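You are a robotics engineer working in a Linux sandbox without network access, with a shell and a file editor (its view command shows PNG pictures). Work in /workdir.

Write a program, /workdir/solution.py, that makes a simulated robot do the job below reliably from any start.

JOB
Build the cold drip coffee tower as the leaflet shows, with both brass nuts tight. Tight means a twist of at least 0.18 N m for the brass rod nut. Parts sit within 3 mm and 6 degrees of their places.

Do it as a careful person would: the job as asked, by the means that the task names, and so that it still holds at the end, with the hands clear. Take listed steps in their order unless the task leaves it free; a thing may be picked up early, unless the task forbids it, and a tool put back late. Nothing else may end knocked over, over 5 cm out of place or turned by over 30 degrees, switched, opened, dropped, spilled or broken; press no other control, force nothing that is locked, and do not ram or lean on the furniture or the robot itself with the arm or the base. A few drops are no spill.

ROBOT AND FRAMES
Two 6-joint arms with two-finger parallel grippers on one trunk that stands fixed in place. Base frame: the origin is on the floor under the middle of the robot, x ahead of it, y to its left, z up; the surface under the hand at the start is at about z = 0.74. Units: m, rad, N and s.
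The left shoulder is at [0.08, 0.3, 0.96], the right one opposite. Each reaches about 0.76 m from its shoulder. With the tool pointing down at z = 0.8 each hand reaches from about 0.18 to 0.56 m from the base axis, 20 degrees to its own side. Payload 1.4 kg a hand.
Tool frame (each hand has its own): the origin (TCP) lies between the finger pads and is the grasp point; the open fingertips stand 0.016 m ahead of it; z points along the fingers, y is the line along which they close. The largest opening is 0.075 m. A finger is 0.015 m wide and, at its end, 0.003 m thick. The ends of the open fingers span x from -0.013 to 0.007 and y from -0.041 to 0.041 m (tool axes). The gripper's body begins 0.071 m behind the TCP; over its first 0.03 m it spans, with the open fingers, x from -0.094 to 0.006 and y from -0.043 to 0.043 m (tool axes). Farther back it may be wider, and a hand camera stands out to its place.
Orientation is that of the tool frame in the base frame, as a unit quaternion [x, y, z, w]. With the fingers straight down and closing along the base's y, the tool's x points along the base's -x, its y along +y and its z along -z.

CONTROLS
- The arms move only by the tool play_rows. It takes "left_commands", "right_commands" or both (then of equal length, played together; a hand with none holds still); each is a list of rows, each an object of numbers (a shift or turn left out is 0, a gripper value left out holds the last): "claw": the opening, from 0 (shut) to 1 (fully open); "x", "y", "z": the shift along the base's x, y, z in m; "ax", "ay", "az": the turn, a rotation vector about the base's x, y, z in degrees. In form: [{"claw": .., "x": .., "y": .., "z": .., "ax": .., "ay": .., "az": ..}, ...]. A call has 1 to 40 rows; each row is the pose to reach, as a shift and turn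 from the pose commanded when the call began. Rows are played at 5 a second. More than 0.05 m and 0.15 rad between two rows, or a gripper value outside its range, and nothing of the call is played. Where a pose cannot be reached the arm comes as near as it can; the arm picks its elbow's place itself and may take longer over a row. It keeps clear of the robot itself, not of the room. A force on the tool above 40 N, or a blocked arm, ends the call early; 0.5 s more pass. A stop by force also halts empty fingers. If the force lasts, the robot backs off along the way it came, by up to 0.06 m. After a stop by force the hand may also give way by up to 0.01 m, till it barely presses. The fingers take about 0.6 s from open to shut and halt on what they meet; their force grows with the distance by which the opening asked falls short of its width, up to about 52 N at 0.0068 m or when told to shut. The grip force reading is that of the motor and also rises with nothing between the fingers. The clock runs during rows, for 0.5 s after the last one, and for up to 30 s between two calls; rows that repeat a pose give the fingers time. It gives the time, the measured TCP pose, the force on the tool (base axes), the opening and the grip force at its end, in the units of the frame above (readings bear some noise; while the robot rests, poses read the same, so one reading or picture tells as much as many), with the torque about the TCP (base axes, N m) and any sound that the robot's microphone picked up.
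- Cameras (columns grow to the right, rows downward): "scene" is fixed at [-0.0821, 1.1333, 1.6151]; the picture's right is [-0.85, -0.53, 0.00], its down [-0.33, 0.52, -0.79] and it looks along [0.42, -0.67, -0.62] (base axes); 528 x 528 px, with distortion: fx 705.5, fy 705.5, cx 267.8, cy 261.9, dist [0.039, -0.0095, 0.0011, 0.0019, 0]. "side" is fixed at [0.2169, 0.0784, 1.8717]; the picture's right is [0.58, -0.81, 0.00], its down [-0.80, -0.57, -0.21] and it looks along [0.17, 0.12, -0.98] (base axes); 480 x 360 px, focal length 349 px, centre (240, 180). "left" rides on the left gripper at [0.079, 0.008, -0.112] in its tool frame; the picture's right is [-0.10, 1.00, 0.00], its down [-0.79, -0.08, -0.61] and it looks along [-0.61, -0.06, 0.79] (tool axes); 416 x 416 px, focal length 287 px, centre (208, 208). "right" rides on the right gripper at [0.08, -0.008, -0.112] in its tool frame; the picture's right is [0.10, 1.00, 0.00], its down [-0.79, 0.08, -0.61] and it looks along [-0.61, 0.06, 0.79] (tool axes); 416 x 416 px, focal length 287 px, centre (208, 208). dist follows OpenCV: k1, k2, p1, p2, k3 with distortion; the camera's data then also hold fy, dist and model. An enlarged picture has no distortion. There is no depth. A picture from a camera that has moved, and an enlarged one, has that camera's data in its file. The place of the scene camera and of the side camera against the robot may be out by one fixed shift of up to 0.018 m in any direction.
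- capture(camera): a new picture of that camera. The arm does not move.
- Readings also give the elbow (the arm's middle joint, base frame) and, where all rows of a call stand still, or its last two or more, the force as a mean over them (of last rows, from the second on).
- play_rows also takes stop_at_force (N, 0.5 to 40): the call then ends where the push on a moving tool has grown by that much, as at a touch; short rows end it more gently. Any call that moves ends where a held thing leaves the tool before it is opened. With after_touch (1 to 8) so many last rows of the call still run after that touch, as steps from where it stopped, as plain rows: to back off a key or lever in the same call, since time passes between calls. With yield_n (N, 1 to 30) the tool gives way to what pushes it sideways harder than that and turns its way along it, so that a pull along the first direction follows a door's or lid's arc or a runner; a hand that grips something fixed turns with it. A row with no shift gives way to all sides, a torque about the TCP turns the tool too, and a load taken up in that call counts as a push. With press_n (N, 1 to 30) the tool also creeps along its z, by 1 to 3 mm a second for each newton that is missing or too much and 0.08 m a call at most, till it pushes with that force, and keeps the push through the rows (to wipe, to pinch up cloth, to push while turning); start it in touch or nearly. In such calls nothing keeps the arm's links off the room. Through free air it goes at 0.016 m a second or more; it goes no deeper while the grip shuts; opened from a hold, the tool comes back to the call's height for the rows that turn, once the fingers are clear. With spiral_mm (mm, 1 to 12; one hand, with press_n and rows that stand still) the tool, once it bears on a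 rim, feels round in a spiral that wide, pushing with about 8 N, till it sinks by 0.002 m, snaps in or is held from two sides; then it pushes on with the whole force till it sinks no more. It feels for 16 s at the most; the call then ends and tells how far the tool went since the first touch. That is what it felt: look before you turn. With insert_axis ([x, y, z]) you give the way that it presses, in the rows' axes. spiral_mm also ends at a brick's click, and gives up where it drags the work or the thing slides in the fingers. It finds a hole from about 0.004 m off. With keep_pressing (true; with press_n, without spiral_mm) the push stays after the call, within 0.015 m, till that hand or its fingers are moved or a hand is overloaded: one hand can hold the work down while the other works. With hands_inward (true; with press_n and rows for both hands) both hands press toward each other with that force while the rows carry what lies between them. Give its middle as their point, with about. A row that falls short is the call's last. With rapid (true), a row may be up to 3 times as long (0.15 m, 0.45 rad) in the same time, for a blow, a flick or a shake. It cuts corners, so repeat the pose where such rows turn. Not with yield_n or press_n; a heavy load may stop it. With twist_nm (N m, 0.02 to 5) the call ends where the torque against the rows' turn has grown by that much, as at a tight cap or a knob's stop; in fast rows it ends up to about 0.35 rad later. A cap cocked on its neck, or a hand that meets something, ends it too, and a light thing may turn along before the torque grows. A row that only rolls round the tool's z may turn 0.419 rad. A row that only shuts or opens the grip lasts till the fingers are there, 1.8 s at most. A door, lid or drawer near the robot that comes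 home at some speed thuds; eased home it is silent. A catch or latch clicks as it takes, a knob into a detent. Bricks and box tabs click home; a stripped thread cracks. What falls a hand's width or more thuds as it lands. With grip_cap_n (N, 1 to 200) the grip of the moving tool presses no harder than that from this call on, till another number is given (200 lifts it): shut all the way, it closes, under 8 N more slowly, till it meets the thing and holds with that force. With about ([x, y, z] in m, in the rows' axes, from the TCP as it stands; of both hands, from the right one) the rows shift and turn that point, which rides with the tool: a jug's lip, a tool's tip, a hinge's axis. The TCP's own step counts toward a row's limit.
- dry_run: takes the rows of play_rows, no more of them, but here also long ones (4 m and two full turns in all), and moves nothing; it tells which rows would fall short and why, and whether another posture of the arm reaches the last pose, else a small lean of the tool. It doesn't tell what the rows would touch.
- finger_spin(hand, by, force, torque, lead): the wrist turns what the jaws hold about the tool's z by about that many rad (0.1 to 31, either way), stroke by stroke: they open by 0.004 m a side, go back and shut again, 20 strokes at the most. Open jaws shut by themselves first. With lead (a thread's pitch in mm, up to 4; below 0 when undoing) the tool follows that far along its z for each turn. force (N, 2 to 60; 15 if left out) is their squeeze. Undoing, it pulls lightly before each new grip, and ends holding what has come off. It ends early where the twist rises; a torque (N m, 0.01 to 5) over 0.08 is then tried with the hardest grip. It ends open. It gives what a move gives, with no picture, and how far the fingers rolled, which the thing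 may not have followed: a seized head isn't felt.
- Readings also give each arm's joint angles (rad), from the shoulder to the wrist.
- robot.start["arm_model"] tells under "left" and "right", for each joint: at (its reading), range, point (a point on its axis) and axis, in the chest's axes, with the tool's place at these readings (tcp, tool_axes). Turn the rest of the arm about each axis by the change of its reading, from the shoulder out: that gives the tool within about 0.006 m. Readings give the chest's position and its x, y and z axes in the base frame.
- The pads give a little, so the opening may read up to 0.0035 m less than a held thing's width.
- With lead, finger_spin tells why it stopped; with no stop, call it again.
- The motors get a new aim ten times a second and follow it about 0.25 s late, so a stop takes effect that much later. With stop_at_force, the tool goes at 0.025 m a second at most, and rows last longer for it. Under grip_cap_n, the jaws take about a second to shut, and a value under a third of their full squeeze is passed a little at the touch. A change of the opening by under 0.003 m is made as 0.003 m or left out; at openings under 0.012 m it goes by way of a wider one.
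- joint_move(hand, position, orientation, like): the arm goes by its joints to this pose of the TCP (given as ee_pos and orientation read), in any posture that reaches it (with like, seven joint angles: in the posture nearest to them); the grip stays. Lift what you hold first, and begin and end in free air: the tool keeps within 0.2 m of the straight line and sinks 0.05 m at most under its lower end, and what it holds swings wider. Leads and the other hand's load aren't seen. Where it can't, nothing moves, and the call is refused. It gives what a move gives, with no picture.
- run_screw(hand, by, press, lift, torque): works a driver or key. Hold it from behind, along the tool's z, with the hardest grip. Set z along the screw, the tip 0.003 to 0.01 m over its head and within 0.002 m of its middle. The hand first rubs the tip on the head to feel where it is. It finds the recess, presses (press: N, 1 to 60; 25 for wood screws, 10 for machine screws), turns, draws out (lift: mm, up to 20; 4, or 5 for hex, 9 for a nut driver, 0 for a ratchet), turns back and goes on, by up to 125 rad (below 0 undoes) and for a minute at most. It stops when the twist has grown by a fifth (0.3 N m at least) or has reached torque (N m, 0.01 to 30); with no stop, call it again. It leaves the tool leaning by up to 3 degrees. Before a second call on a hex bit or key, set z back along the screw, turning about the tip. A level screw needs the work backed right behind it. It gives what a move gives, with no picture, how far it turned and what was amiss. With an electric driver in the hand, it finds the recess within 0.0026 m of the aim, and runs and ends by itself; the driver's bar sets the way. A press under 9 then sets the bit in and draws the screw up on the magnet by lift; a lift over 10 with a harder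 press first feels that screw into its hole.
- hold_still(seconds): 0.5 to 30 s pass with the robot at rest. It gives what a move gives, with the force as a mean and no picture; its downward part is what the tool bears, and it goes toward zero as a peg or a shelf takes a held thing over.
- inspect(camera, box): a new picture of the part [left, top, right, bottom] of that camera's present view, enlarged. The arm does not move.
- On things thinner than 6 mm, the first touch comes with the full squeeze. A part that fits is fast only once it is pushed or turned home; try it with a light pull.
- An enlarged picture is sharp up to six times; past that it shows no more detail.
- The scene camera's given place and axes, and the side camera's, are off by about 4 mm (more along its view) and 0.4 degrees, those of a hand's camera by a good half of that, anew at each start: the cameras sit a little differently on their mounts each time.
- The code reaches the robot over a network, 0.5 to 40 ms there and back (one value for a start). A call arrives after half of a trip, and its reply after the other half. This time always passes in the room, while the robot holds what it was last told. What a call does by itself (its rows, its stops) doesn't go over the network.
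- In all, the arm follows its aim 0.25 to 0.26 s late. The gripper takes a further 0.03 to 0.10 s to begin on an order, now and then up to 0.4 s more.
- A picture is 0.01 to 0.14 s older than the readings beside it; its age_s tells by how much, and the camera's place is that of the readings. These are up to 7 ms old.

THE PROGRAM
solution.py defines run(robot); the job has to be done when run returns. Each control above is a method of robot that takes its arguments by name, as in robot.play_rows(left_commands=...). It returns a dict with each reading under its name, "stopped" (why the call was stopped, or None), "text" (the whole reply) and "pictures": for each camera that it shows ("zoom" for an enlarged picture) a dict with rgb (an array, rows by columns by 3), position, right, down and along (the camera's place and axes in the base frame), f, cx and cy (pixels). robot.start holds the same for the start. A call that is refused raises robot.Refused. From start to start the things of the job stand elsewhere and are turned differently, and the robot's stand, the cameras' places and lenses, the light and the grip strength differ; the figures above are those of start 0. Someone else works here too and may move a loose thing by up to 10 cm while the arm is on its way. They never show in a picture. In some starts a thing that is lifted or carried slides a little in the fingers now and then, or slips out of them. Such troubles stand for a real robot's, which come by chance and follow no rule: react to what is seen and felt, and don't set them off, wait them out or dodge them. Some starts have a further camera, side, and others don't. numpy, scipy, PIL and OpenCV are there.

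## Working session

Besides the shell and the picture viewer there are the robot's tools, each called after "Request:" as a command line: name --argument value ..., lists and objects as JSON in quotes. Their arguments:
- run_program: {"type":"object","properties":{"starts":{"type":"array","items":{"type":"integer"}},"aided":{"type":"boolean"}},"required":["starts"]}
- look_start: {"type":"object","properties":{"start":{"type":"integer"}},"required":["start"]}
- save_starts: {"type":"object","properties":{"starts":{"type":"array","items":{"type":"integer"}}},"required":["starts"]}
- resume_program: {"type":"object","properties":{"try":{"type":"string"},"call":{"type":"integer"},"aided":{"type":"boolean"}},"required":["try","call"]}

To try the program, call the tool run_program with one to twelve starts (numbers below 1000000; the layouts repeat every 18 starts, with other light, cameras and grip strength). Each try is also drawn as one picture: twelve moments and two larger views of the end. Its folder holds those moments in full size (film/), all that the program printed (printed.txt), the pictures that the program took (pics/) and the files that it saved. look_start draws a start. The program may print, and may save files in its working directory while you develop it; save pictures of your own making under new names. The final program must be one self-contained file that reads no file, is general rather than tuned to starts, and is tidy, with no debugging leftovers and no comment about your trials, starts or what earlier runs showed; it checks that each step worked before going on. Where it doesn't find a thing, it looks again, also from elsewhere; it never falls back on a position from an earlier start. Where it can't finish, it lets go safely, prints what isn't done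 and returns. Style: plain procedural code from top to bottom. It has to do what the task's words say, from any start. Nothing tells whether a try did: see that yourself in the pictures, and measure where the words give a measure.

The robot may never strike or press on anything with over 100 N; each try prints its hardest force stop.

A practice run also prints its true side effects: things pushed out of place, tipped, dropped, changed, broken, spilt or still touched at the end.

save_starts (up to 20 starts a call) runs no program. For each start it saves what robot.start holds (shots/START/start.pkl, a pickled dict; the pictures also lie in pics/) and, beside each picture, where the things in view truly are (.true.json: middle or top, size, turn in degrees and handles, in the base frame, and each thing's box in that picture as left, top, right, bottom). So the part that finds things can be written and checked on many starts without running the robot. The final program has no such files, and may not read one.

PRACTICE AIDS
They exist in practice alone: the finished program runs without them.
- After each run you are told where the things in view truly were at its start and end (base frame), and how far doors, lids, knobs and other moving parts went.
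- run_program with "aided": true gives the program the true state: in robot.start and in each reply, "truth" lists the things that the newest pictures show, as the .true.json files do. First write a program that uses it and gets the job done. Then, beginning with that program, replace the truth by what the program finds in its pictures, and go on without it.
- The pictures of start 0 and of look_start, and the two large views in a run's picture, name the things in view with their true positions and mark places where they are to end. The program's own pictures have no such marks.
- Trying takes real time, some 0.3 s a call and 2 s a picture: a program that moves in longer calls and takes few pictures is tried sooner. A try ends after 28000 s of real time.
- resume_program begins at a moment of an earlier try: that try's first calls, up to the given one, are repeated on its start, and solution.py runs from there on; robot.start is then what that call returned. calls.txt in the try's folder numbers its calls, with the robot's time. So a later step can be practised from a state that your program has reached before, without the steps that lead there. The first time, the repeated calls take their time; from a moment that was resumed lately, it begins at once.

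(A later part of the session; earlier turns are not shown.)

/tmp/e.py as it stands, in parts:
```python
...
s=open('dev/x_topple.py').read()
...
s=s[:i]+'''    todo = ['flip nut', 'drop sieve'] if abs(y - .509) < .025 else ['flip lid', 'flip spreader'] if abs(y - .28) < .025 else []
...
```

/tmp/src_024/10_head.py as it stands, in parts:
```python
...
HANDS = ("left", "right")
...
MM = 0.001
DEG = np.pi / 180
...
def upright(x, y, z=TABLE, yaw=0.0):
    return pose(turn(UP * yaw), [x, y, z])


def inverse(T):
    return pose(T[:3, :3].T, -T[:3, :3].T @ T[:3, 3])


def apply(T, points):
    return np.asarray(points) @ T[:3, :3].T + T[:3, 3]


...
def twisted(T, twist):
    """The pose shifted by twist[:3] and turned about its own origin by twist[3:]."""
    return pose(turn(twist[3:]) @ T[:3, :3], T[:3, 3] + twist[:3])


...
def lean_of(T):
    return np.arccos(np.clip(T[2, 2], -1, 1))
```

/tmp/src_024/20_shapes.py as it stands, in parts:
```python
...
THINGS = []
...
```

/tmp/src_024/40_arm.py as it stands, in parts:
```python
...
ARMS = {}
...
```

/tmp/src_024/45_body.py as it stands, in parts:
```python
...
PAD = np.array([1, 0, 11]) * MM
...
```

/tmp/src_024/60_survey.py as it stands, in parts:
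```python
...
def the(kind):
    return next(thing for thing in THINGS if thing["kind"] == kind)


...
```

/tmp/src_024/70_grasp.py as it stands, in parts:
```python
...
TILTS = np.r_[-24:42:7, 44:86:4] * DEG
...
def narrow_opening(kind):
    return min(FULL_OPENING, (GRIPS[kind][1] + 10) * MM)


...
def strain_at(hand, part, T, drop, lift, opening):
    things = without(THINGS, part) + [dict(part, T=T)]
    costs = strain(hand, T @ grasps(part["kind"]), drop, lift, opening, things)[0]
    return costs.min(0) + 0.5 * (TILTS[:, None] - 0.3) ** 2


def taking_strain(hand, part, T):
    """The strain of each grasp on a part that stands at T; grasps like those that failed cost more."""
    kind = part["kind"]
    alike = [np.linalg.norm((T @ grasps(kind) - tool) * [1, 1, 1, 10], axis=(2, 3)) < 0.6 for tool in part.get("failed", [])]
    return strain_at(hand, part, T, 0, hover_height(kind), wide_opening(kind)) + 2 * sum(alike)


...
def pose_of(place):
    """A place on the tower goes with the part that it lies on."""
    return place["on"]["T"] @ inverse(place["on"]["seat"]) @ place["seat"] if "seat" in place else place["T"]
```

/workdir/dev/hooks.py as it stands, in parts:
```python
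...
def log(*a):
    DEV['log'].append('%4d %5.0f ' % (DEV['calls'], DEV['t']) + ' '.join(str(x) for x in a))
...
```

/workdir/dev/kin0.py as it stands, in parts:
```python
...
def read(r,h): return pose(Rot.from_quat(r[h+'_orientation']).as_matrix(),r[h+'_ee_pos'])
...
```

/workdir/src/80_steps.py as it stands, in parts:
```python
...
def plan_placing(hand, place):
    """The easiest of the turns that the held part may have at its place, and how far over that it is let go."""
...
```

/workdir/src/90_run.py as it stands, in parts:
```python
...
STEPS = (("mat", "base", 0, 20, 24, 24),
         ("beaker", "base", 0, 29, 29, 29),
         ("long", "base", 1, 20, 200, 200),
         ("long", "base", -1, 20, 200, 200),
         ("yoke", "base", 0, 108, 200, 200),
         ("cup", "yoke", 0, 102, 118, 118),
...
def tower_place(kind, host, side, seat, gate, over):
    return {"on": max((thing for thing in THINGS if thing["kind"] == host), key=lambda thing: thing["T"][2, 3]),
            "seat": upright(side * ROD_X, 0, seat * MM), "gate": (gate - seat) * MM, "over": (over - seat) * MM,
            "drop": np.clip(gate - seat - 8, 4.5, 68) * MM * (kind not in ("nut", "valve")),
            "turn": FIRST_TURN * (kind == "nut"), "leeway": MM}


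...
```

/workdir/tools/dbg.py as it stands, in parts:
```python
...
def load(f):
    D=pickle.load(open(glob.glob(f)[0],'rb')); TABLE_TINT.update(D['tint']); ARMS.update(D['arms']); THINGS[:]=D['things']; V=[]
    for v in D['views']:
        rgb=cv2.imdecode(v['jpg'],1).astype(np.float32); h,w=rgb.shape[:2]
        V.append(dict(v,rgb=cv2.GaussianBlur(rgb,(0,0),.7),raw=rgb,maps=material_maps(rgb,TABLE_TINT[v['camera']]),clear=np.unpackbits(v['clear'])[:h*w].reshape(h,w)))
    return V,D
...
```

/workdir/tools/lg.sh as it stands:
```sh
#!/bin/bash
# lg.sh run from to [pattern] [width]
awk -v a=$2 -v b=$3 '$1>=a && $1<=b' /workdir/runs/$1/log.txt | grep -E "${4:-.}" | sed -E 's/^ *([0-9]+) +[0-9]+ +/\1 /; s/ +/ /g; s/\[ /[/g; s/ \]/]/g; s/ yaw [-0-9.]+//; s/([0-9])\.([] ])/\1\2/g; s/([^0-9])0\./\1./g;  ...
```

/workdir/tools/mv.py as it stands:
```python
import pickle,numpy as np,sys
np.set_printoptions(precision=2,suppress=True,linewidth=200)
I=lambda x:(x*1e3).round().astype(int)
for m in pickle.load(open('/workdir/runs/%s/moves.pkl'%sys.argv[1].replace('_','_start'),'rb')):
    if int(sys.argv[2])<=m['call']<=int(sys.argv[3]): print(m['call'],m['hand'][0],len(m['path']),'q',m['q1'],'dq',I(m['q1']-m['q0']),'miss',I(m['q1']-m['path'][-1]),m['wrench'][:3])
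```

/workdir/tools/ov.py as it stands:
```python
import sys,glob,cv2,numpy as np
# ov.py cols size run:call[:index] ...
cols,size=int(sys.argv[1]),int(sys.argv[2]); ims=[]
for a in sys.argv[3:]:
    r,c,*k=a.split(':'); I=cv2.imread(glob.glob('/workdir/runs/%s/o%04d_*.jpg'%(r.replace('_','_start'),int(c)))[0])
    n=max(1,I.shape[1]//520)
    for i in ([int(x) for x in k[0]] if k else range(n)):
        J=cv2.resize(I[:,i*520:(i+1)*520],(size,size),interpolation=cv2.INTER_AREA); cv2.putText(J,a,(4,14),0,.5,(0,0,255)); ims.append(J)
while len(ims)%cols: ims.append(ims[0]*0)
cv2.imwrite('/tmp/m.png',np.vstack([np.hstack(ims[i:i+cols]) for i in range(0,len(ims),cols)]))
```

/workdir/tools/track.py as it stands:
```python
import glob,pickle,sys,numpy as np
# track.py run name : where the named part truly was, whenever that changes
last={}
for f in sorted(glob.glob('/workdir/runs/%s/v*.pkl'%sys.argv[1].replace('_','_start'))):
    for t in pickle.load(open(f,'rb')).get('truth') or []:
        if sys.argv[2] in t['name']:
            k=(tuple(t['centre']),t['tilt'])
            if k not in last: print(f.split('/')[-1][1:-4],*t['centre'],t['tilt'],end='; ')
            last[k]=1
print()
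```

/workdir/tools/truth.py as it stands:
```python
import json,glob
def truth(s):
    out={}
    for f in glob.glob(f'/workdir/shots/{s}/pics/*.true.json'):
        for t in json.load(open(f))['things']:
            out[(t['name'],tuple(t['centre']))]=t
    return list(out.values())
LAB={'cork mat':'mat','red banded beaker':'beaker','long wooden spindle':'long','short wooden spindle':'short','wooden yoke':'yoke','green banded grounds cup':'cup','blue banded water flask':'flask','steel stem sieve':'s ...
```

```bash
cd /workdir && cat > /tmp/p.py <<'E'
exec(open('/workdir/tools/dbg.py').read())
V,D=load('/workdir/runs/025_start66/v0150*'); grip=ARMS['left']['grip']
V,D=load('/workdir/runs/025_start66/v0129*'); part=the('mat'); part['T']=the('base')['T']@twisted(upright(.0025,.0009,.022),np.array([0,0,0,1,-2.6,0])*DEG)
place=tower_place(*STEPS[0])
for h in HANDS:
    a=taking_strain(h,part,part['T']).min(1); b=strain_at(h,part,pose_of(place),place['drop'],place['over']+.02,narrow_opening('mat')).min(1)
    print(h,*['%d:%.1f+%.1f'%x for x in zip(TILTS/DEG+.5,a,b) if np.isfinite(x[1]+x[2])])
ARMS['left'].update(held=part,grip=grip); print(inverse(grip)[:3,3]/MM, apply(inverse(grip),PAD)/MM, lean_of(grip)/DEG)
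for d in (4.5,6,7.5,10): print(d,plan_placing('left',dict(place,drop=d*MM))[0] is not None)
for n in ('0115','0444'):
    import glob
    print([f[-14:] for f in sorted(glob.glob('/workdir/runs/025_start69/v*')) if abs(int(f.split('/v')[-1][:4])-int(n))<12])
E
python3 /tmp/p.py; tools/lg.sh 025_start69 100 125 'plan|dip|poise|open|pick'; tools/lg.sh 025_start69 430 446 'plan|dip|poise|open|pick'
```

```text
left 64:4.3+4.1
right 64:4.8+4.7
[-10.19  -4.11  14.32] [-1.51 -0.51  8.51] 116.54957958938492
4.5 False
6 False
7.5 False
10 False
['/v0108_mat.pkl', '/v0119_mat.pkl', '/v0123_mat.pkl']
['0435_sieve.pkl', '0448_sieve.pkl', '0451_sieve.pkl']
101 dip T 2 -2.6 dq [1 25 3 -2 1 0] lag [-3 13 9 8 -1 -8]
103 opening (.068,) .0679 .0
104 plan mat [425.9 379.8 740] ('left', 'tilt 48', T) 1.6s
112 poise T 2 [1 -.3 0 .4 -.7 -.1] h 8.7 el 2.61
114 dip T 2 -.9 dq [-2 27 1 -2 0 0] lag [0 24 3 12 -3 6]
115 opening (0, 20) .0569 16.5
116 pick T
116 plan_placing F .0045000000000000005
121 poise T 2 [.4 -.4 0 .3 -.5 -.4] h 8.4 el 2.53
430 plan sieve [483.8 -153.4 740] ('left', 'tilt 48', T) 3.5s
439 poise T 2 [-.7 .2 0 -.3 .8 -.5] h 3.8 el 1.26
443 dip T 4 -3.3 dq [0 12 -1 0 0 0] lag [1 31 5 2 3 -8]
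444 opening (0, 25) .0108 26.7
445 pick T
445 plan_placing F .0075
```

```bash
cd /workdir && tools/lg.sh 025_start67 1069 1391 'refit|seated|TRUTH|PRESS|lower|plan' 100 | grep -v 'refit valve . \[[-0-9. ]* 2[5-9][0-9.]*\]' | cut -c1-100; tools/lg.sh 025_start64 1090 1250 'seated|TRUTH|PRESS|lower|plan' 100;  tools/lg.sh 024_start42 1100 1195 'seated|TRUTH|PRESS|lower|plan' 100
```

```text
1069 refit flask 2 [-.1 .4 174.9] lean [.1 .1] moved [0 .2 .9 -.1 -.1 0] le .88/1.0 [1.1 -.5 .5] ri 
1069 TRUTH blue banded water flask [.506, .01, .957] [.914, 1.0] 0 94.0
1069 seated T
1069 plan valve [347.1 -376.3 740] ('left', 'tilt 76', T) 2.6s
1074 refit valve 2 [-386.5 152.7 0] lean [0 0] moved [-.2 .3 0 0 0 0] le .96/.4 [-.2 -.4 -1.3] sc .6
1076 refit valve 1 [-385.9 152.5 0] lean [0 0] moved [.2 .6 0 0 0 0] le .98/.4 [-0 -0 -1.9]
1118 PRESS 8.9 8 [3.5 -2.6 -9.9 -1 -1.1 0]
1118 lower T 12 [7.1 -5.3 1.3 -.7 -1.2 -.1] F [3.4, -1.2, -1.6]
1124 refit valve 2 [.5 -1 179] lean [-1.4 -2.8] moved [.9 .3 1 1.5 2.8 -0] le .95/.3 [0 1.5 .5] ri .
1128 refit valve 2 [.3 -1.1 179] lean [-1.4 -2.9] moved [.8 .3 1 1.5 2.8 -0] le .95/.3 [.1 1.4 .6] r
1132 refit valve 2 [1.1 -.8 178.7] lean [-1.5 -2.8] moved [.8 1.3 .7 1.6 2.8 0] le .96/.3 [-.1 1.8 .
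1132 TRUTH blue drip valve [.509, .008, .971] [.918, 1.024] 3 79.0
1132 seated F
1132 plan valve [510 7.5 918.7] ('left', 'tilt 53', T) 4.4s
1137 refit valve 2 [1.1 -.5 178.7] lean [-1.5 -2.8] moved [-.2 -0 0 0 0 0] le 1.00/.4 [-.9 .1 0] sc 
1139 refit valve 1 [0 -1.4 178.7] lean [-1.5 -2.8] moved [.9 -1.1 0 0 0 0] le 1.00/.5 [-.6 -1 .3]
1206 lower T 6 [1.7 -1.4 2.1 1.3 .6 .1] F [-6.6, 4.7, 2.4]
1212 refit valve 2 [.6 .7 179.1] lean [-1.6 -2.7] moved [-.9 .7 1.1 1.7 2.6 -0] le 1.00/.4 [-.4 .4 .
1216 refit valve 2 [.6 .5 179.1] lean [-1.6 -2.7] moved [-.2 .4 1.1 1.6 2.7 -0] le 1.00/.4 [-.3 .5 .
1220 refit valve 2 [1.4 1 178.8] lean [-1.8 -2.7] moved [.1 1.4 .8 1.9 2.7 0] le 1.00/.4 [-.4 .6 .3]
1220 TRUTH blue drip valve [.507, .008, .971] [.918, 1.024] 3 79.0
1220 seated F
1220 plan valve [508.1 7.9 918.8] ('left', 'tilt 53', T) 3.5s
1225 refit valve 2 [1.5 1.3 178.8] lean [-1.8 -2.7] moved [-.1 .2 0 0 0 0] le 1.00/.4 [-.7 .4 .2] sc
1227 refit valve 1 [.2 -.1 178.8] lean [-1.8 -2.7] moved [1.4 -1.4 0 0 0 0] le 1.00/.5 [-.1 -.7 .7]
1268 lower T 7 [1.8 -.8 1.4 .7 .6 -.1] F [-6.6, 3.7, 2.6]
1274 refit valve 2 [1 1 179.1] lean [-1.6 -2.3] moved [-1.1 1.2 1.1 1.7 2.3 -0] le 1.00/.3 [-.3 .6 .
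1278 refit valve 2 [.9 .8 179.1] lean [-1.6 -2.3] moved [-.4 .5 1.1 1.6 2.3 -0] le 1.00/.3 [-0 .8 .6
1282 refit valve 2 [1.3 1.1 179] lean [-1.7 -2.3] moved [-.2 1 1 1.8 2.3 0] le 1.00/.3 [-.1 .9 .6] r
1282 TRUTH blue drip valve [.507, .009, .971] [.918, 1.023] 3 78.0
1282 seated F
1282 plan valve [508.1 7.9 919] ('left', 'tilt 53', T) 5.3s
1287 refit valve 2 [1.6 1.4 179] lean [-1.7 -2.3] moved [-.2 .3 0 0 0 0] le .98/.4 [0 1.1 .5] sc .96
1289 refit valve 1 [.7 .7 179] lean [-1.7 -2.3] moved [.7 -.8 0 0 0 0] le 1.00/.5 [-.3 -.7 .6]
1323 lower T 6 [1.3 -.4 2 1 .8 -.1] F [-4.5, 4.3, 4.0]
1329 refit valve 2 [1.7 .4 179.1] lean [-1.6 -2.1] moved [-.5 1.8 1.1 1.7 2.1 -0] le .98/.4 [-.2 .9 
1333 refit valve 2 [1.6 .2 179] lean [-1.5 -2.1] moved [.1 .9 1 1.6 2.1 0] le .98/.4 [.1 .8 .9] ri .
1337 refit valve 2 [2.3 .6 178.8] lean [-1.7 -2.1] moved [.1 1.5 .8 1.7 2.1 -0] le 1.00/.4 [-.1 1 .8
1337 TRUTH blue drip valve [.507, .01, .971] [.918, 1.023] 3 77.0
1337 seated F
1337 plan valve [508.6 8.9 918.8] ('left', 'tilt 53', T) 2.4s
1342 refit valve 2 [2.4 .8 178.8] lean [-1.7 -2.1] moved [-.1 .1 0 0 0 0] le .98/.4 [-.2 .5 .1] sc .
1344 refit valve 1 [.9 -.2 178.8] lean [-1.7 -2.1] moved [1 -1.5 0 0 0 0] le 1.00/.5 [.5 -.4 .4]
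1385 lower T 7 [-.2 -.1 1.3 1.3 1.2 -.2] F [-8.4, 5.1, 2.9]
1391 refit valve 2 [1.8 .2 179] lean [-1.5 -1.7] moved [-.3 1.9 1 1.5 1.6 -0] le 1.00/.3 [-.3 .7 .9]
1391 TRUTH blue drip valve [.507, .01, .97] [.918, 1.023] 2 76.0
1391 seated T
1391 plan lid [619.9 494 740] ('left', 'tilt 44', T) 6.3s
1093 PRESS 7.6 7 [3.7 2.2 -7.1 .5 -.6 -.1]
1093 lower T 12 [5.7 4.4 2.6 .2 -.4 -.1] F [2.2, 1.9, -1.3]
1107 TRUTH blue drip valve [.455, .061, .972] [.918, 1.025] 4 -54.0
1107 seated F
1107 plan valve [443.9 62.9 920.1] ('left', 'tilt 43', T) 3.3s
1156 lower T 5 [-1 -.5 3.4 .9 1.1 0] F [-4.4, 3.5, 1.9]
1173 TRUTH blue drip valve [.455, .061, .972] [.918, 1.025] 3 -61.0
1173 seated F
1173 plan valve [444.4 63.2 920.1] ('left', 'tilt 43', T) 9.0s
1243 PRESS 1.7 6 [.8 .7 -1.8 -0 -.1 .1]
1243 lower T 9 [0 .7 1.9 .7 1.2 .1] F [.4, -.6, -2.9]
1250 TRUTH blue drip valve [.455, .06, .97] [.918, 1.023] 1 -65.0
1250 seated T
1250 plan lid [319 507.3 740] ('left', 'tilt 32', T) 7.4s
1127 PRESS 8.8 7 [2.8 3.1 -9 .3 -.4 -.1]
1127 lower T 11 [3.4 3.8 1.8 .2 -.1 -0] F [1.1, .3, -1.1]
1141 TRUTH blue drip valve [.457, .061, .97] [.918, 1.023] 2 69.0
1141 seated F
1141 plan valve [448.9 56.3 918.8] ('right', 'tilt 50', T) 1.7s
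1189 lower T 4 [-.5 .5 1 -.8 1.2 .2] F [-4.3, -5.0, -.7]
1195 TRUTH blue drip valve [.456, .061, .97] [.918, 1.023] 1 71.0
1195 seated T
1195 plan lid [457.6 228 740] ('left', 'tilt 32', T) 3.3s
```

```bash
cd /workdir && for r in 025_67 025_64 024_42; do python3 tools/track.py $r 'water flask' | tr ';' '\n' | awk '$1>"1085"' | tr '\n' ';'; echo; done;  python3 tools/mv.py 025_67 1104 1120; for r in 024_36 024_37 024_38 024_39 024_40 024_41 025_61 025_65 025_68 025_70; do echo $r; awk '/STEP 14/{f=1} /STEP 15/{f=0} f' runs/${r/_/_start}/log.txt | grep -E 'dip|PRESS|lower|TRUTH' | tail -n +2 | sed -E 's/ +/ /g; s/^ ?[0-9]+ [0-9]+//' | cut -c1-70 | tr '\n' '|'; echo; done
```

```text
 1124_valve 0.507 0.009 0.957 0; 1154_valve 0.498 0.013 1.043 1; 1172_valve 0.502 0.012 1.043 4; 1192_valve 0.502 0.012 1.044 4; 1212_valve 0.505 0.01 0.957 0; 1243_valve 0.498 0.013 1.047 1; 1254_valve 0.504 0.011 1.041 3; 1274_valve 0.504 0.01 0.957 0; 1302_valve 0.501 0.011 1.05 2; 1314_valve 0.503 0.011 1.043 4; 1329_valve 0.505 0.011 0.957 0; 1362_valve 0.5 0.011 1.047 1; 1376_valve 0.503 0.011 1.042 3;
 1099_valve 0.452 0.059 0.957 0; 1135_valve 0.445 0.059 1.047 4; 1149_valve 0.451 0.059 1.04 4; 1163_valve 0.452 0.06 0.957 0; 1200_valve 0.446 0.06 1.046 3; 1219_valve 0.449 0.059 1.043 4; 1229_valve 0.45 0.059 1.042 4; 1250_valve 0.453 0.061 0.957 0; 1414_flask 0.454 0.059 0.957 0;
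 1133_valve 0.455 0.06 0.957 0; 1160_valve 0.451 0.054 1.043 1; 1170_valve 0.454 0.057 1.045 3; 1179_valve 0.453 0.059 1.041 3; 1195_valve 0.454 0.06 0.957 0;
1104 l 1 q [-0.59  0.2   1.97 -0.37 -0.04 -0.02] dq [-1  1  0 -9 -2  1] miss [-1  1  0 -3 -2 -2] [-1.1, 0.8, 1.5]
1105 l 1 q [-0.59  0.2   1.97 -0.37 -0.04 -0.02] dq [-1  0 -1  2 -1  0] miss [-1  0 -1 -2 -1 -3] [-2.5, 1.7, 0.8]
1106 l 1 q [-0.59  0.2   1.97 -0.37 -0.04 -0.01] dq [ 1  0  1 -1  1 10] miss [ 1  0  1 -3  3  4] [-0.5, 1.3, 0.4]
1118 l 1 q [-0.59  0.25  2.   -0.46 -0.04 -0.02] dq [  0  -5   1 -38   3  -6] miss [  0   9  -5 -29   0  -4] [3.4, -1.2, -1.6]
024_36
 dip True 1 1.9 dq [-5 25 1 -1 -3 0] lag [-2 17 4 3 12 8]| dip True 3 1.0 dq [ 0 22 1 -1 0 1] lag [-2 30 4 4 12 7]| lower True 4 [-1.7 -0.3 1. 1.1 1.9 -0.1] F [-6.3, 1.8, 0.9]| TRUTH blue drip valve [0.453, 0.16, 0.97] [0.918, 1.022] 0 92.0|
024_37
 dip False 4 3.0 dq [-1 27 -2 1 0 0] lag [-1 43 10 1 6 7]| dip False 0 11.0 dq [0 0 0 0 0 0] lag [-1 43 10 1 6 7]| PRESS 9.0 7 [ 0.2 -0. -8.4 0.2 -0.3 -0.1]| lower True 11 [ 0.5 -0.5 2.7 0. 0.1 -0.2] F [-1.8, -1.2, -1.8]| TRUTH blue drip valve [0.501, -0.14, 0.97] [0.918, 1.022] 0 -172.0|
024_38
 dip True 2 -1.5 dq [ 1 27 0 0 0 0] lag [-8 24 5 7 3 -7]| dip True 3 0.9 dq [ 1 10 -1 -1 0 0] lag [-9 35 6 8 3 -7]| lower True 5 [-0.5 0.6 0.9 -1.1 0.7 0.1] F [-3.9, -3.0, 2.9]| TRUTH blue drip valve [0.505, 0.11, 0.97] [0.918, 1.022] 0 -151.0|
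024_39
 dip True 3 -2.3 dq [ 5 27 0 0 1 -1] lag [-3 27 2 4 -9 -7]| dip True 1 0.8 dq [-3 9 -1 0 -1 0] lag [ 0 28 3 4 -8 -7]| lower True 4 [-1.5 -0.1 0.8 -0.7 1. 0.2] F [-4.4, -4.0, 0.5]| TRUTH blue drip valve [0.5, 0.111, 0.97] [0.918, 1.022] 0 -150.0|
024_40
 dip True 3 -1.4 dq [ 2 28 0 0 2 0] lag [ 3 35 2 4 -22 -8]| dip False 3 1.1 dq [-1 10 0 -1 0 0] lag [ 4 47 2 5 -22 -8]| lower True 6 [-0.6 -0.8 1.1 -0.8 0.9 -0. ] F [-0.6, -1.8, 3.1]| TRUTH blue drip valve [0.437, 0.084, 0.97] [0.918, 1.022] 0 -56.0|
024_41
 dip False 3 3.2 dq [ 3 24 3 -3 8 7] lag [-3 37 -1 8 8 6]| dip False 0 11.2 dq [0 0 0 0 0 0] lag [-3 37 -1 8 8 6]| PRESS 9.2 8 [ 1.5 0.1 -10.1 -0.2 -0.5 0. ]| lower True 11 [ 2.3 -0.4 1.2 -0.2 -0.4 -0.4] F [1.4, -1.5, 0.7]| TRUTH blue drip valve [0.399, 0.212, 0.97] [0.918, 1.022] 0 11.0|
025_61
 dip True 2 -4.7 dq [ 1 34 1 1 1 -2] lag [ 1 20 -3 8 12 -8]| dip True 2 0.4 dq [-3 5 0 0 -1 2] lag [ 4 26 -3 8 13 -11]| lower True 4 [ 0.1 -0.8 0.4 -0.8 0.9 -0.1] F [-3.9, -3.8, 0.1]| TRUTH blue drip valve [0.503, 0.109, 0.97] [0.918, 1.022] 0 92.0|
025_65
 dip False 3 3.6 dq [ 2 22 2 -2 2 0] lag [ 3 40 2 8 9 8]| dip False 0 11.6 dq [0 0 0 0 0 0] lag [ 3 40 2 8 9 8]| PRESS 9.6 8 [ 1.6 -1.1 -10.1 0.5 -0.4 -0.4]| lower True 11 [ 1.9 -0. 1.5 0.1 -0. -0.3] F [3.8, 2.1, 1.0]| TRUTH blue drip valve [0.454, -0.089, 0.97] [0.918, 1.022] 1 90.0|
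025_68
 dip False 3 3.7 dq [ 1 20 1 -1 0 0] lag [-7 43 1 8 8 7]| dip False 0 11.7 dq [0 0 0 0 0 0] lag [-7 43 1 8 8 7]| PRESS 9.7 7 [ 1.5 1.3 -9.8 0.2 -0.3 -0.1]| lower True 10 [ 1.9 1.7 2. -0. -0.2 -0.1] F [3.5, 1.6, -1.0]| TRUTH blue drip valve [0.455, -0.04, 0.97] [0.918, 1.023] 1 42.0|
025_70
 dip True 2 -0.9 dq [ 0 35 -1 1 0 0] lag [ 9 16 3 6 9 4]| dip True 5 0.9 dq [ 1 15 0 -1 2 0] lag [ 8 38 3 7 7 4]| lower True 7 [-0.7 0.1 0.9 -1. 1.4 -0. ] F [-3.9, -2.5, 3.0]| TRUTH blue drip valve [0.453, -0.09, 0.97] [0.918, 1.022] 0 -114.0|
```

```bash
cd /workdir && cat > /tmp/p.py <<'E'
exec(open('/workdir/tools/dbg.py').read())
for f,k in (('0119',0),('0448',6)):
    V,D=load('/workdir/runs/025_start69/v%s*'%f); arm=ARMS['left']; part=arm['held']; grip=arm['grip']; place=tower_place(*STEPS[k]); kind=part['kind']
    print(kind,apply(inverse(grip),PAD)/MM,180-lean_of(grip)/DEG, plan_placing('left',place)[0] is not None,[plan_placing('left',dict(place,drop=place['drop']+d*MM))[0] is not None for d in (1,2,3,5)])
    for h in HANDS:
        b=strain_at(h,part,pose_of(place),place['drop'],place['over']+.02,narrow_opening(kind))
        print(h,*['%d:%.1f(%d)'%x for x in zip(TILTS/DEG+.5,b.min(1),np.isfinite(b).sum(1)) if np.isfinite(x[1])])
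    print([ (t['kind'],t['T'][:2,3]) for t in THINGS if t['kind'] in ('leaflet','base','cup','flask')])
E
python3 /tmp/p.py;  tools/lg.sh 025_start69 736 1010 'refit nut . \[(6|7)|lower|start_t|plan|dip' 250 | sed -E 's/moved \[[^]]*\]//; s/(le|ri|sc|si) ([0-9.]+)\/[0-9.]+ \[[^]]*\]/\1\2/g; s/refit nut//' | cut -c1-100 | grep -v -E ' 2(0[3-9]|1|2)[0-9.]*\] lean'
```

```text
mat [-0.77 -0.04  7.75] 48.346559082879764 False [False, False, False, False]
left 39:4.3(1) 44:3.9(1) 48:3.4(1) 52:3.4(1) 56:2.1(2) 60:2.1(2) 64:3.9(2)
right 44:5.3(1) 48:3.7(1) 52:3.5(1) 56:2.2(2) 60:2.1(2) 64:4.1(2)
[('base', array([0.61, 0.02])), ('flask', array([0.48, 0.1 ])), ('cup', array([ 0.49, -0.03])), ('leaflet', array([ 0.81, -0.05]))]
sieve [-0.62  1.46 35.46] 47.44732816654425 False [True, True, True, True]
left 44:3.0(6) 48:2.4(8) 52:2.8(9) 56:4.6(10)
right 48:6.9(4) 52:3.0(6) 56:4.7(8)
[('base', array([0.61, 0.02])), ('flask', array([0.48, 0.1 ])), ('cup', array([0.61, 0.02])), ('leaflet', array([ 0.81, -0.05]))]
736 plan nut [473.7 179.4 740] ('left', 'tilt 48', T) 2.3s
747 dip T 2 -.7 dq [2 20 1 -1 1 0] lag [2 21 4 3 -11 -8]
790 dip T 6 .9 dq [0 11 1 -2 -1 -2] lag [-5 46 1 8 -6 0]
790 lower T 6 [.4 1.1 .9 1.4 -1.5 -.2] F [-8.3, 5.0, 2.7]
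793 start_thread F
851 dip F 5 2.5 dq [-1 0 4 -4 -2 0] lag [8 46 9 -9 13 -4]
851 lower T 6 [-2.2 .3 2.5 .3 .6 .2] F [-.8, 1.5, 4.7]
854 start_thread F
906 dip T 3 .6 dq [1 2 1 -2 -3 0] lag [1 31 -8 9 2 3]
906 lower T 4 [-2.7 -.5 .6 .8 .3 -.1] F [-7.6, 3.8, 1.2]
910 start_thread F
931 dip T 5 .9 dq [-1 12 0 0 0 -4] lag [8 41 2 6 10 -12]
931 lower T 5 [.2 -1 .9 1.1 -0 -.1] F [-6.3, 5.3, 2.2]
934 start_thread F
935 plan_placing T .00315
945 dip T 1 .6 dq [-1 13 0 0 -2 2] lag [5 20 1 1 -1 4]
945 lower T 2 [-3.8 .9 3.7 .1 1 .3] F [-1.5, -1.8, 3.8]
948 plan nut [442 450.1 740] ('left', 'tilt 48', T) 2.2s
962 dip T 2 -.8 dq [0 11 0 -2 -2 0] lag [11 18 3 16 -6 8]
1001 dip T 3 .5 dq [-2 15 0 0 -1 0] lag [5 30 -1 7 17 5]
1001 lower T 3 [-.4 -.4 .5 1.4 -2.3 0] F [-5.2, 3.8, 1.5]
1005 start_thread T
```

```bash
cd /workdir && tools/lg.sh 025_start69 750 1257 'refit nut|poise|bring_o|seated|TRUTH' 250 | sed -E 's/moved \[[^]]*\]//; s/(le|ri|sc|si) ([0-9.]+)\/[0-9.]+ \[[^]]*\]/\1\2/g; s/refit nut//' | cut -c1-75 | awk '$1<1015' ; tools/lg.sh 025_start69 1200 1257 stroke; python3 tools/ov.py 4 380 025_69:793 025_69:934
```

```text
752 bring_observer F
755  2 [65.2 .7 211.5] lean [-1.6 -5.8]  le.72 ri.85 sc.00
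761 poise T 6 [.4 .3 0 .1 -.2 .3] h 7.1 el 1.31
764  2 [71 -.1 206.5] lean [.8 -.3]  le.74 ri.73 sc.00
773 poise T 9 [-.3 -.5 0 -.4 -.2 -0] h 6.3 el 1.34
776  2 [71.2 -.2 206.6] lean [-.1 -.7]  le.73 ri.81 sc.00
781 poise T 5 [-0 .3 0 .5 -0 -.3] h 5.3 el 1.38
784  2 [70.9 -.4 204.8] lean [-1.2 2.1]  le.70 ri.85 sc.00
793  2 [71.1 -.1 199.6] lean [-1.5 .8]  le.69 ri.84 sc.00
798  2 [67.4 1.7 216.1] lean [-1.1 1.6]  le.65 ri.86 sc.00
798  0 [66.9 .8 216] lean [.4 6.2]  le.42 ri.87 sc.00
799 bring_observer F
802  2 [67.2 1.1 216.1] lean [-.6 2.3]  le.63 ri.90 sc.00
802  1 [63.2 1.7 217.5] lean [.7 8.7]  le.54 ri.88 sc.00
803 bring_observer F
806  1 [63 1 217.6] lean [1.1 9.6]  le.55 ri.68 sc.00
807 bring_observer F
810  1 [63.3 1.7 217.8] lean [.5 9.9]  le.57 ri.91 sc.00
816 poise T 6 [0 .6 0 -.5 -0 -0] h 3.4 el 1.02
819  1 [71.4 -1.1 203.7] lean [1 .1]  le.57 ri.85 sc.00
826 poise T 7 [-.1 .1 0 .9 -.1 .2] h 7.3 el 1.01
829  1 [71.4 -.4 206.9] lean [-2.4 -.3]  le.46 ri.85 sc.00
837 poise T 8 [-.1 -.5 0 -.5 .2 -.3] h 10.4 el 1.08
840  1 [67.6 .3 210.9] lean [.4 1.3]  le.54 ri.89 sc.00
842 poise T 2 [0 -.5 0 .6 -.4 .1] h 11.1 el 1.08
845  1 [70.1 -.5 210.9] lean [-.6 .3]  le.52 ri.89 sc.00
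854  1 [69.4 2.4 200.8] lean [.1 .2]  le.52 ri.88 sc.00
859  1 [69.8 1.5 217.6] lean [-1.1 .2]  le.54 ri.89 sc.00
860 bring_observer F
863  1 [69.5 1 217.6] lean [-.6 1.4]  le.57 ri.85 sc.00
864 bring_observer F
867  1 [69.2 .9 217.8] lean [-.3 2.3]  le.55 ri.95 sc.00
868 bring_observer F
871  1 [69.2 1 217.8] lean [-.1 2.5]  le.58 ri.77 sc.00
873 poise T 2 [-.4 .2 0 .1 .1 0] h 3.9 el .91
876  0 [71.1 .2 203.2] lean [-1.4 -.9]  le.44 ri.75 sc.00
876  2 [70.1 1.9 202.1] lean [2.4 -13]  le.80 ri.63 sc.00
883 poise T 7 [.2 -.4 0 .7 -.1 -.2] h 8.2 el 1.48
887  2 [72.2 1.3 208.6] lean [.4 1.4]  le.84 ri.69 sc.00 si.50
898 poise T 11 [.1 -.4 0 -.2 -1.1 .1] h 10.9 el 1.48
902  1 [71.9 -1 211.1] lean [.9 1.1]  le.77 ri.58 sc.00 si.60
910  0 [71.8 1.5 198.1] lean [-1.3 .9]  le.75 ri.56 sc.00 si.43
916  2 [66.3 1.7 217.2] lean [-.2 3.3]  le.81 ri.72 sc.27
919 poise T 3 [-0 -.6 0 -.1 0 -.2] h 5.6 el 1.25
922  1 [68 -1.5 204.8] lean [-.3 -2.2]  le.84 ri.56 sc.00
923 bring_observer F
926  2 [68.9 -1.3 205.1] lean [-1 .6]  le.73 ri.74 sc.00
934  2 [68.9 -.5 199.5] lean [-1.3 -2.3]  le.72 ri.64 sc.00
939  2 [427.9 161.6 31.9] lean [-1.1 2]  le.71 ri.97 si.00
940 poise T 1 [-.6 -.9 0 -.4 .2 .3] h 5.5 el 2.50
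943  2 [429.3 152.6 20.2] lean [-.2 2.1]  le.63 ri1.00 si.00
953  2 [429.3 160 0] lean [0 0]  le.83 si.96
955  1 [430.7 159.6 0] lean [0 0]  le.60
960 poise T 5 [.6 -.2 0 .2 .4 .1] h 3.2 el 2.45
967 bring_observer F
970  2 [67.8 .7 214.9] lean [0 -4.2]  le.88 ri.73 sc.00
982 poise T 12 [.4 .4 0 .6 -.5 .2] h 8.9 el 1.26
985  1 [70.6 -1.2 208.4] lean [-.5 -.1]  le.88 ri.57 sc.00
986 bring_observer F
989  2 [70.6 -2 207.9] lean [-.9 -2.1]  le.85 ri.78 sc.00
995 poise T 6 [-.1 .1 0 .6 .1 .1] h 7.2 el 1.36
998  2 [70.2 -.1 206.6] lean [-.8 3.1]  le.77 ri.87 sc.00
1004  2 [69.9 .5 198.6] lean [-1.1 .4]  le.76 ri.95 sc.00
1011  2 [70.9 0 197.7] lean [.7 -0]  le.68 ri.65 si.90
1011 TRUTH brass rod nut [.602, .082, .945] [.937, .953] 0 59.0
1011 seated T
1210 stroke 72 .04 [12, 5, 12, 8] .09 .0245
1221 stroke 72 .06 [9, 8, 8, 14] .14 .0245
1233 stroke 72 .02 [10, 6, 9, 7] .09 .0247
1242 stroke 72 .05 [8, 7, 6, 13] .12 .0242
1252 stroke 45 .26 [14, 24, 30, 34] .41 .024
```

View /tmp/m.png

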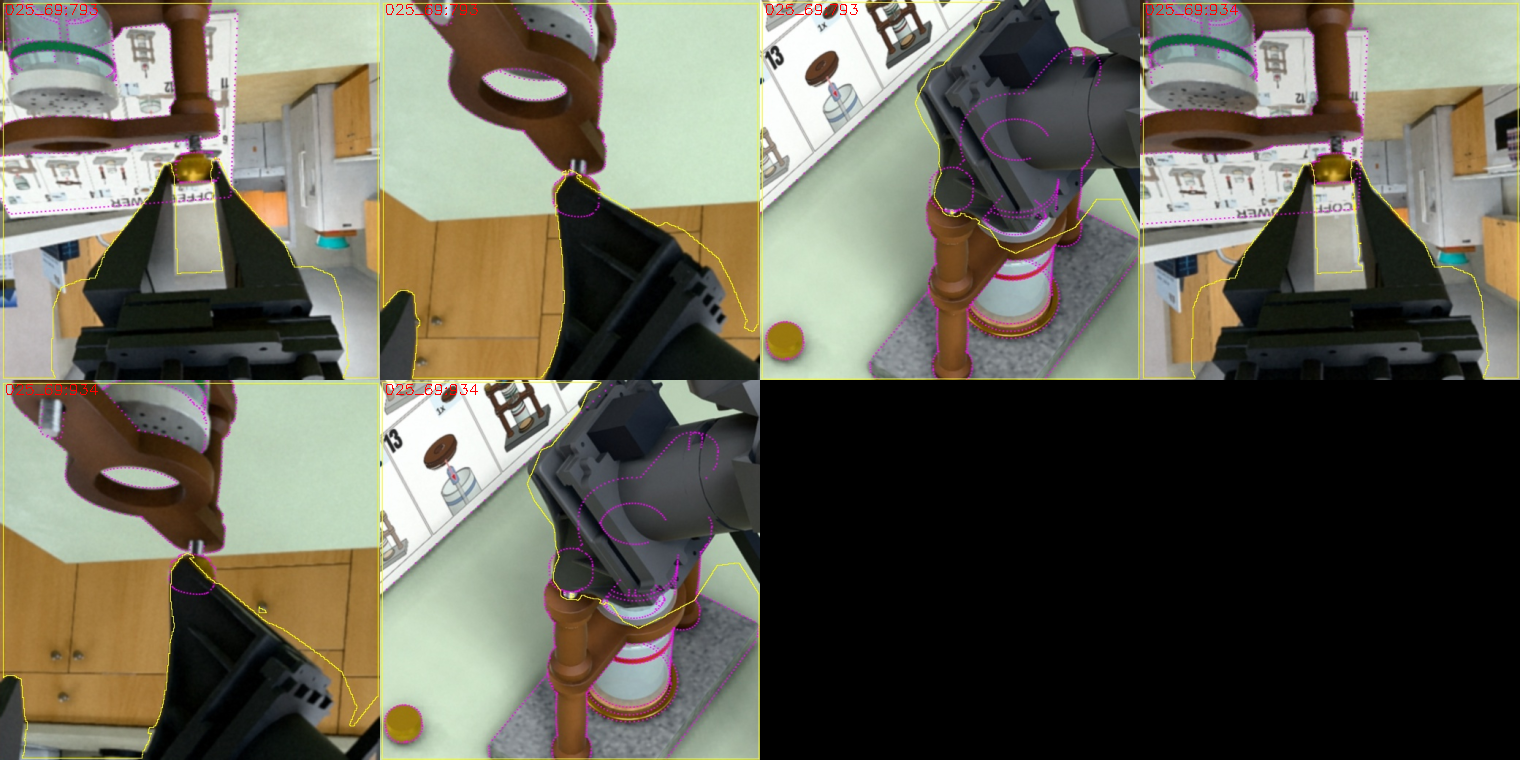

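```bash
cd /workdir && cat > tools/nud.py <<'E'
import sys,re
for r in sys.argv[1:]:
    out=[];last=None;k=0
    for l in open('/workdir/runs/%s/log.txt'%r.replace('_','_start')):
        if 'NUDGE' in l: w=l.split(); out.append('\n  %s N %s %s %s:'%(w[0],w[3][:3],w[4][0],w[5])); last=None; k=0
        elif ' OFF ' in l:
            m=re.search(r'OFF (\w+) (\d) \[ *(\S+) +(\S+?) *\] true (\[.*?\]|None) (\[.*?\]|None) lag (.*)',l); x=(m[1],m[2],float(m[3]),float(m[4])); k+=1
            a,b=eval(m[5]),eval(m[6]); t='%d,%d'%(round(1e3*(a[0]-b[0])),round(1e3*(a[1]-b[1]))) if a and b else '?'
            if last is None or x[:2]!=last[:2] or abs(x[2]-last[2])+abs(x[3]-last[3])>.9: out.append('%s#%d/%s(%.1f,%.1f|%s)'%(x[0][0],k,*x[1:],t)); last=x
        elif out and re.search('travel False|STOPPED|SOUND',l): out.append('!'+' '.join(l.split()[:1]+l.split()[2:5]))
    print(r,*out)
E
python3 tools/nud.py 025_61 025_64 025_65 025_67 025_68 025_70
```

```text
025_61 f#1/2(-0.4,0.4|-2,0) c#2/2(0.2,-0.7|0,-1) 
  1246 N bea r 117: b#1/2(0.1,-1.0|0,-1) b#14/2(1.1,-2.1|0,-2) b#15/2(1.5,-3.5|1,-3) b#16/2(1.5,-4.5|1,-3) 
  1334 N bea l -92: b#1/2(1.1,-4.6|1,-3) b#13/2(0.8,-3.6|1,-3) b#15/2(1.0,-2.1|1,-3) b#16/2(1.0,-1.0|1,-2) b#18/2(1.4,0.3|1,-1)
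025_64 f#1/2(-0.9,0.9|-1,0) 
  1324 N fla r 136: f#1/2(-2.3,1.1|-1,0) f#17/2(-1.8,0.2|0,-1) f#25/2(-0.7,-0.0|0,-1) !1459 travel False c#26/2(-1.5,0.5|-1,1) 
  1464 N cup r 162: c#1/2(-2.9,-0.6|-1,1) c#3/2(-3.2,-1.3|-1,1) c#14/2(-2.0,-1.8|-1,0) c#16/2(-1.1,-2.1|1,0) c#17/2(0.3,-0.2|1,0) 
  1559 N bea l -88: b#1/2(-0.9,-0.7|0,0) b#14/2(-0.7,1.3|1,1) b#15/2(-0.1,4.0|0,3) 
  1648 N bea r 94: !1650 travel False b#1/2(0.1,4.4|0,3) 
  1657 N bea r 89: b#1/2(0.3,4.8|0,3) b#14/2(0.5,2.8|1,2) b#16/2(0.7,1.0|1,1) b#17/2(0.9,-1.0|1,0)
025_65 f#1/2(-0.3,0.2|-2,1) c#2/2(0.0,0.6|0,2) 
  1132 N bea l -110: b#1/2(0.3,1.0|0,2) b#12/2(0.4,2.8|0,4) b#13/2(0.0,4.4|0,4) 
  1207 N bea r 90: b#1/2(-0.2,4.0|0,4) b#15/2(0.2,1.0|1,2)
025_67 f#1/2(-0.4,0.5|0,1) c#2/2(0.1,-0.9|1,-1) 
  1476 N bea r 105: b#1/2(1.0,1.3|2,1) b#11/2(0.6,0.7|2,1) b#14/2(1.1,-1.0|2,-1) b#15/2(0.7,-3.2|3,-2) b#16/2(1.5,-3.8|2,-2) 
  1564 N bea l -89: b#1/2(2.5,-4.8|2,-2) b#12/2(2.1,-4.2|2,-2) b#14/2(2.0,-2.8|2,-2) b#16/2(1.8,-0.1|2,0) b#17/2(1.8,1.0|2,0)
025_68 f#1/2(-2.0,0.3|-1,-1) 
  1224 N fla r 173: f#1/2(-2.7,-0.8|-1,-1) f#16/2(-1.7,-1.4|1,-1) f#24/2(-0.8,-1.1|1,-1) f#25/2(-0.3,-0.5|1,-1) c#26/2(-0.8,-0.6|0,-1) 
  1362 N cup l -143: c#1/2(-1.3,-0.2|0,-1) c#13/2(-0.0,0.6|1,0) 
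  1426 N bea l -111: b#1/2(-0.4,-0.2|1,0) b#12/2(-0.1,1.2|1,0) b#14/2(0.5,3.9|1,3) 
  1510 N bea r 102: b#1/2(0.6,4.5|2,3) b#13/2(0.9,2.6|1,1) b#15/2(0.9,1.5|1,1) b#16/2(1.0,-0.6|1,-1)
025_70 f#1/2(-0.7,1.0|-1,0) 
  1121 N fla r 126: f#1/2(-0.8,0.1|-1,0) f#2/2(-0.7,1.0|-1,0) 
  1139 N fla r 127: f#1/2(-1.1,-0.4|-1,0) f#2/2(-0.5,1.0|-1,0) c#3/2(-0.4,-0.1|-1,-1) 
  1163 N bea l -119: b#1/2(0.2,-0.6|0,-1) b#15/2(1.4,1.5|1,1) b#17/2(2.3,3.3|2,3) !1258 travel False 
  1262 N bea r 100: b#1/2(2.1,4.2|2,3) b#12/2(2.4,3.3|2,2) b#14/2(3.0,2.0|2,1) b#15/2(2.8,-0.0|2,1) 
  1351 N bea l 10: b#1/2(2.6,-0.2|2,1) b#14/2(1.5,-0.1|1,1) b#16/2(0.3,-0.0|1,0)
```

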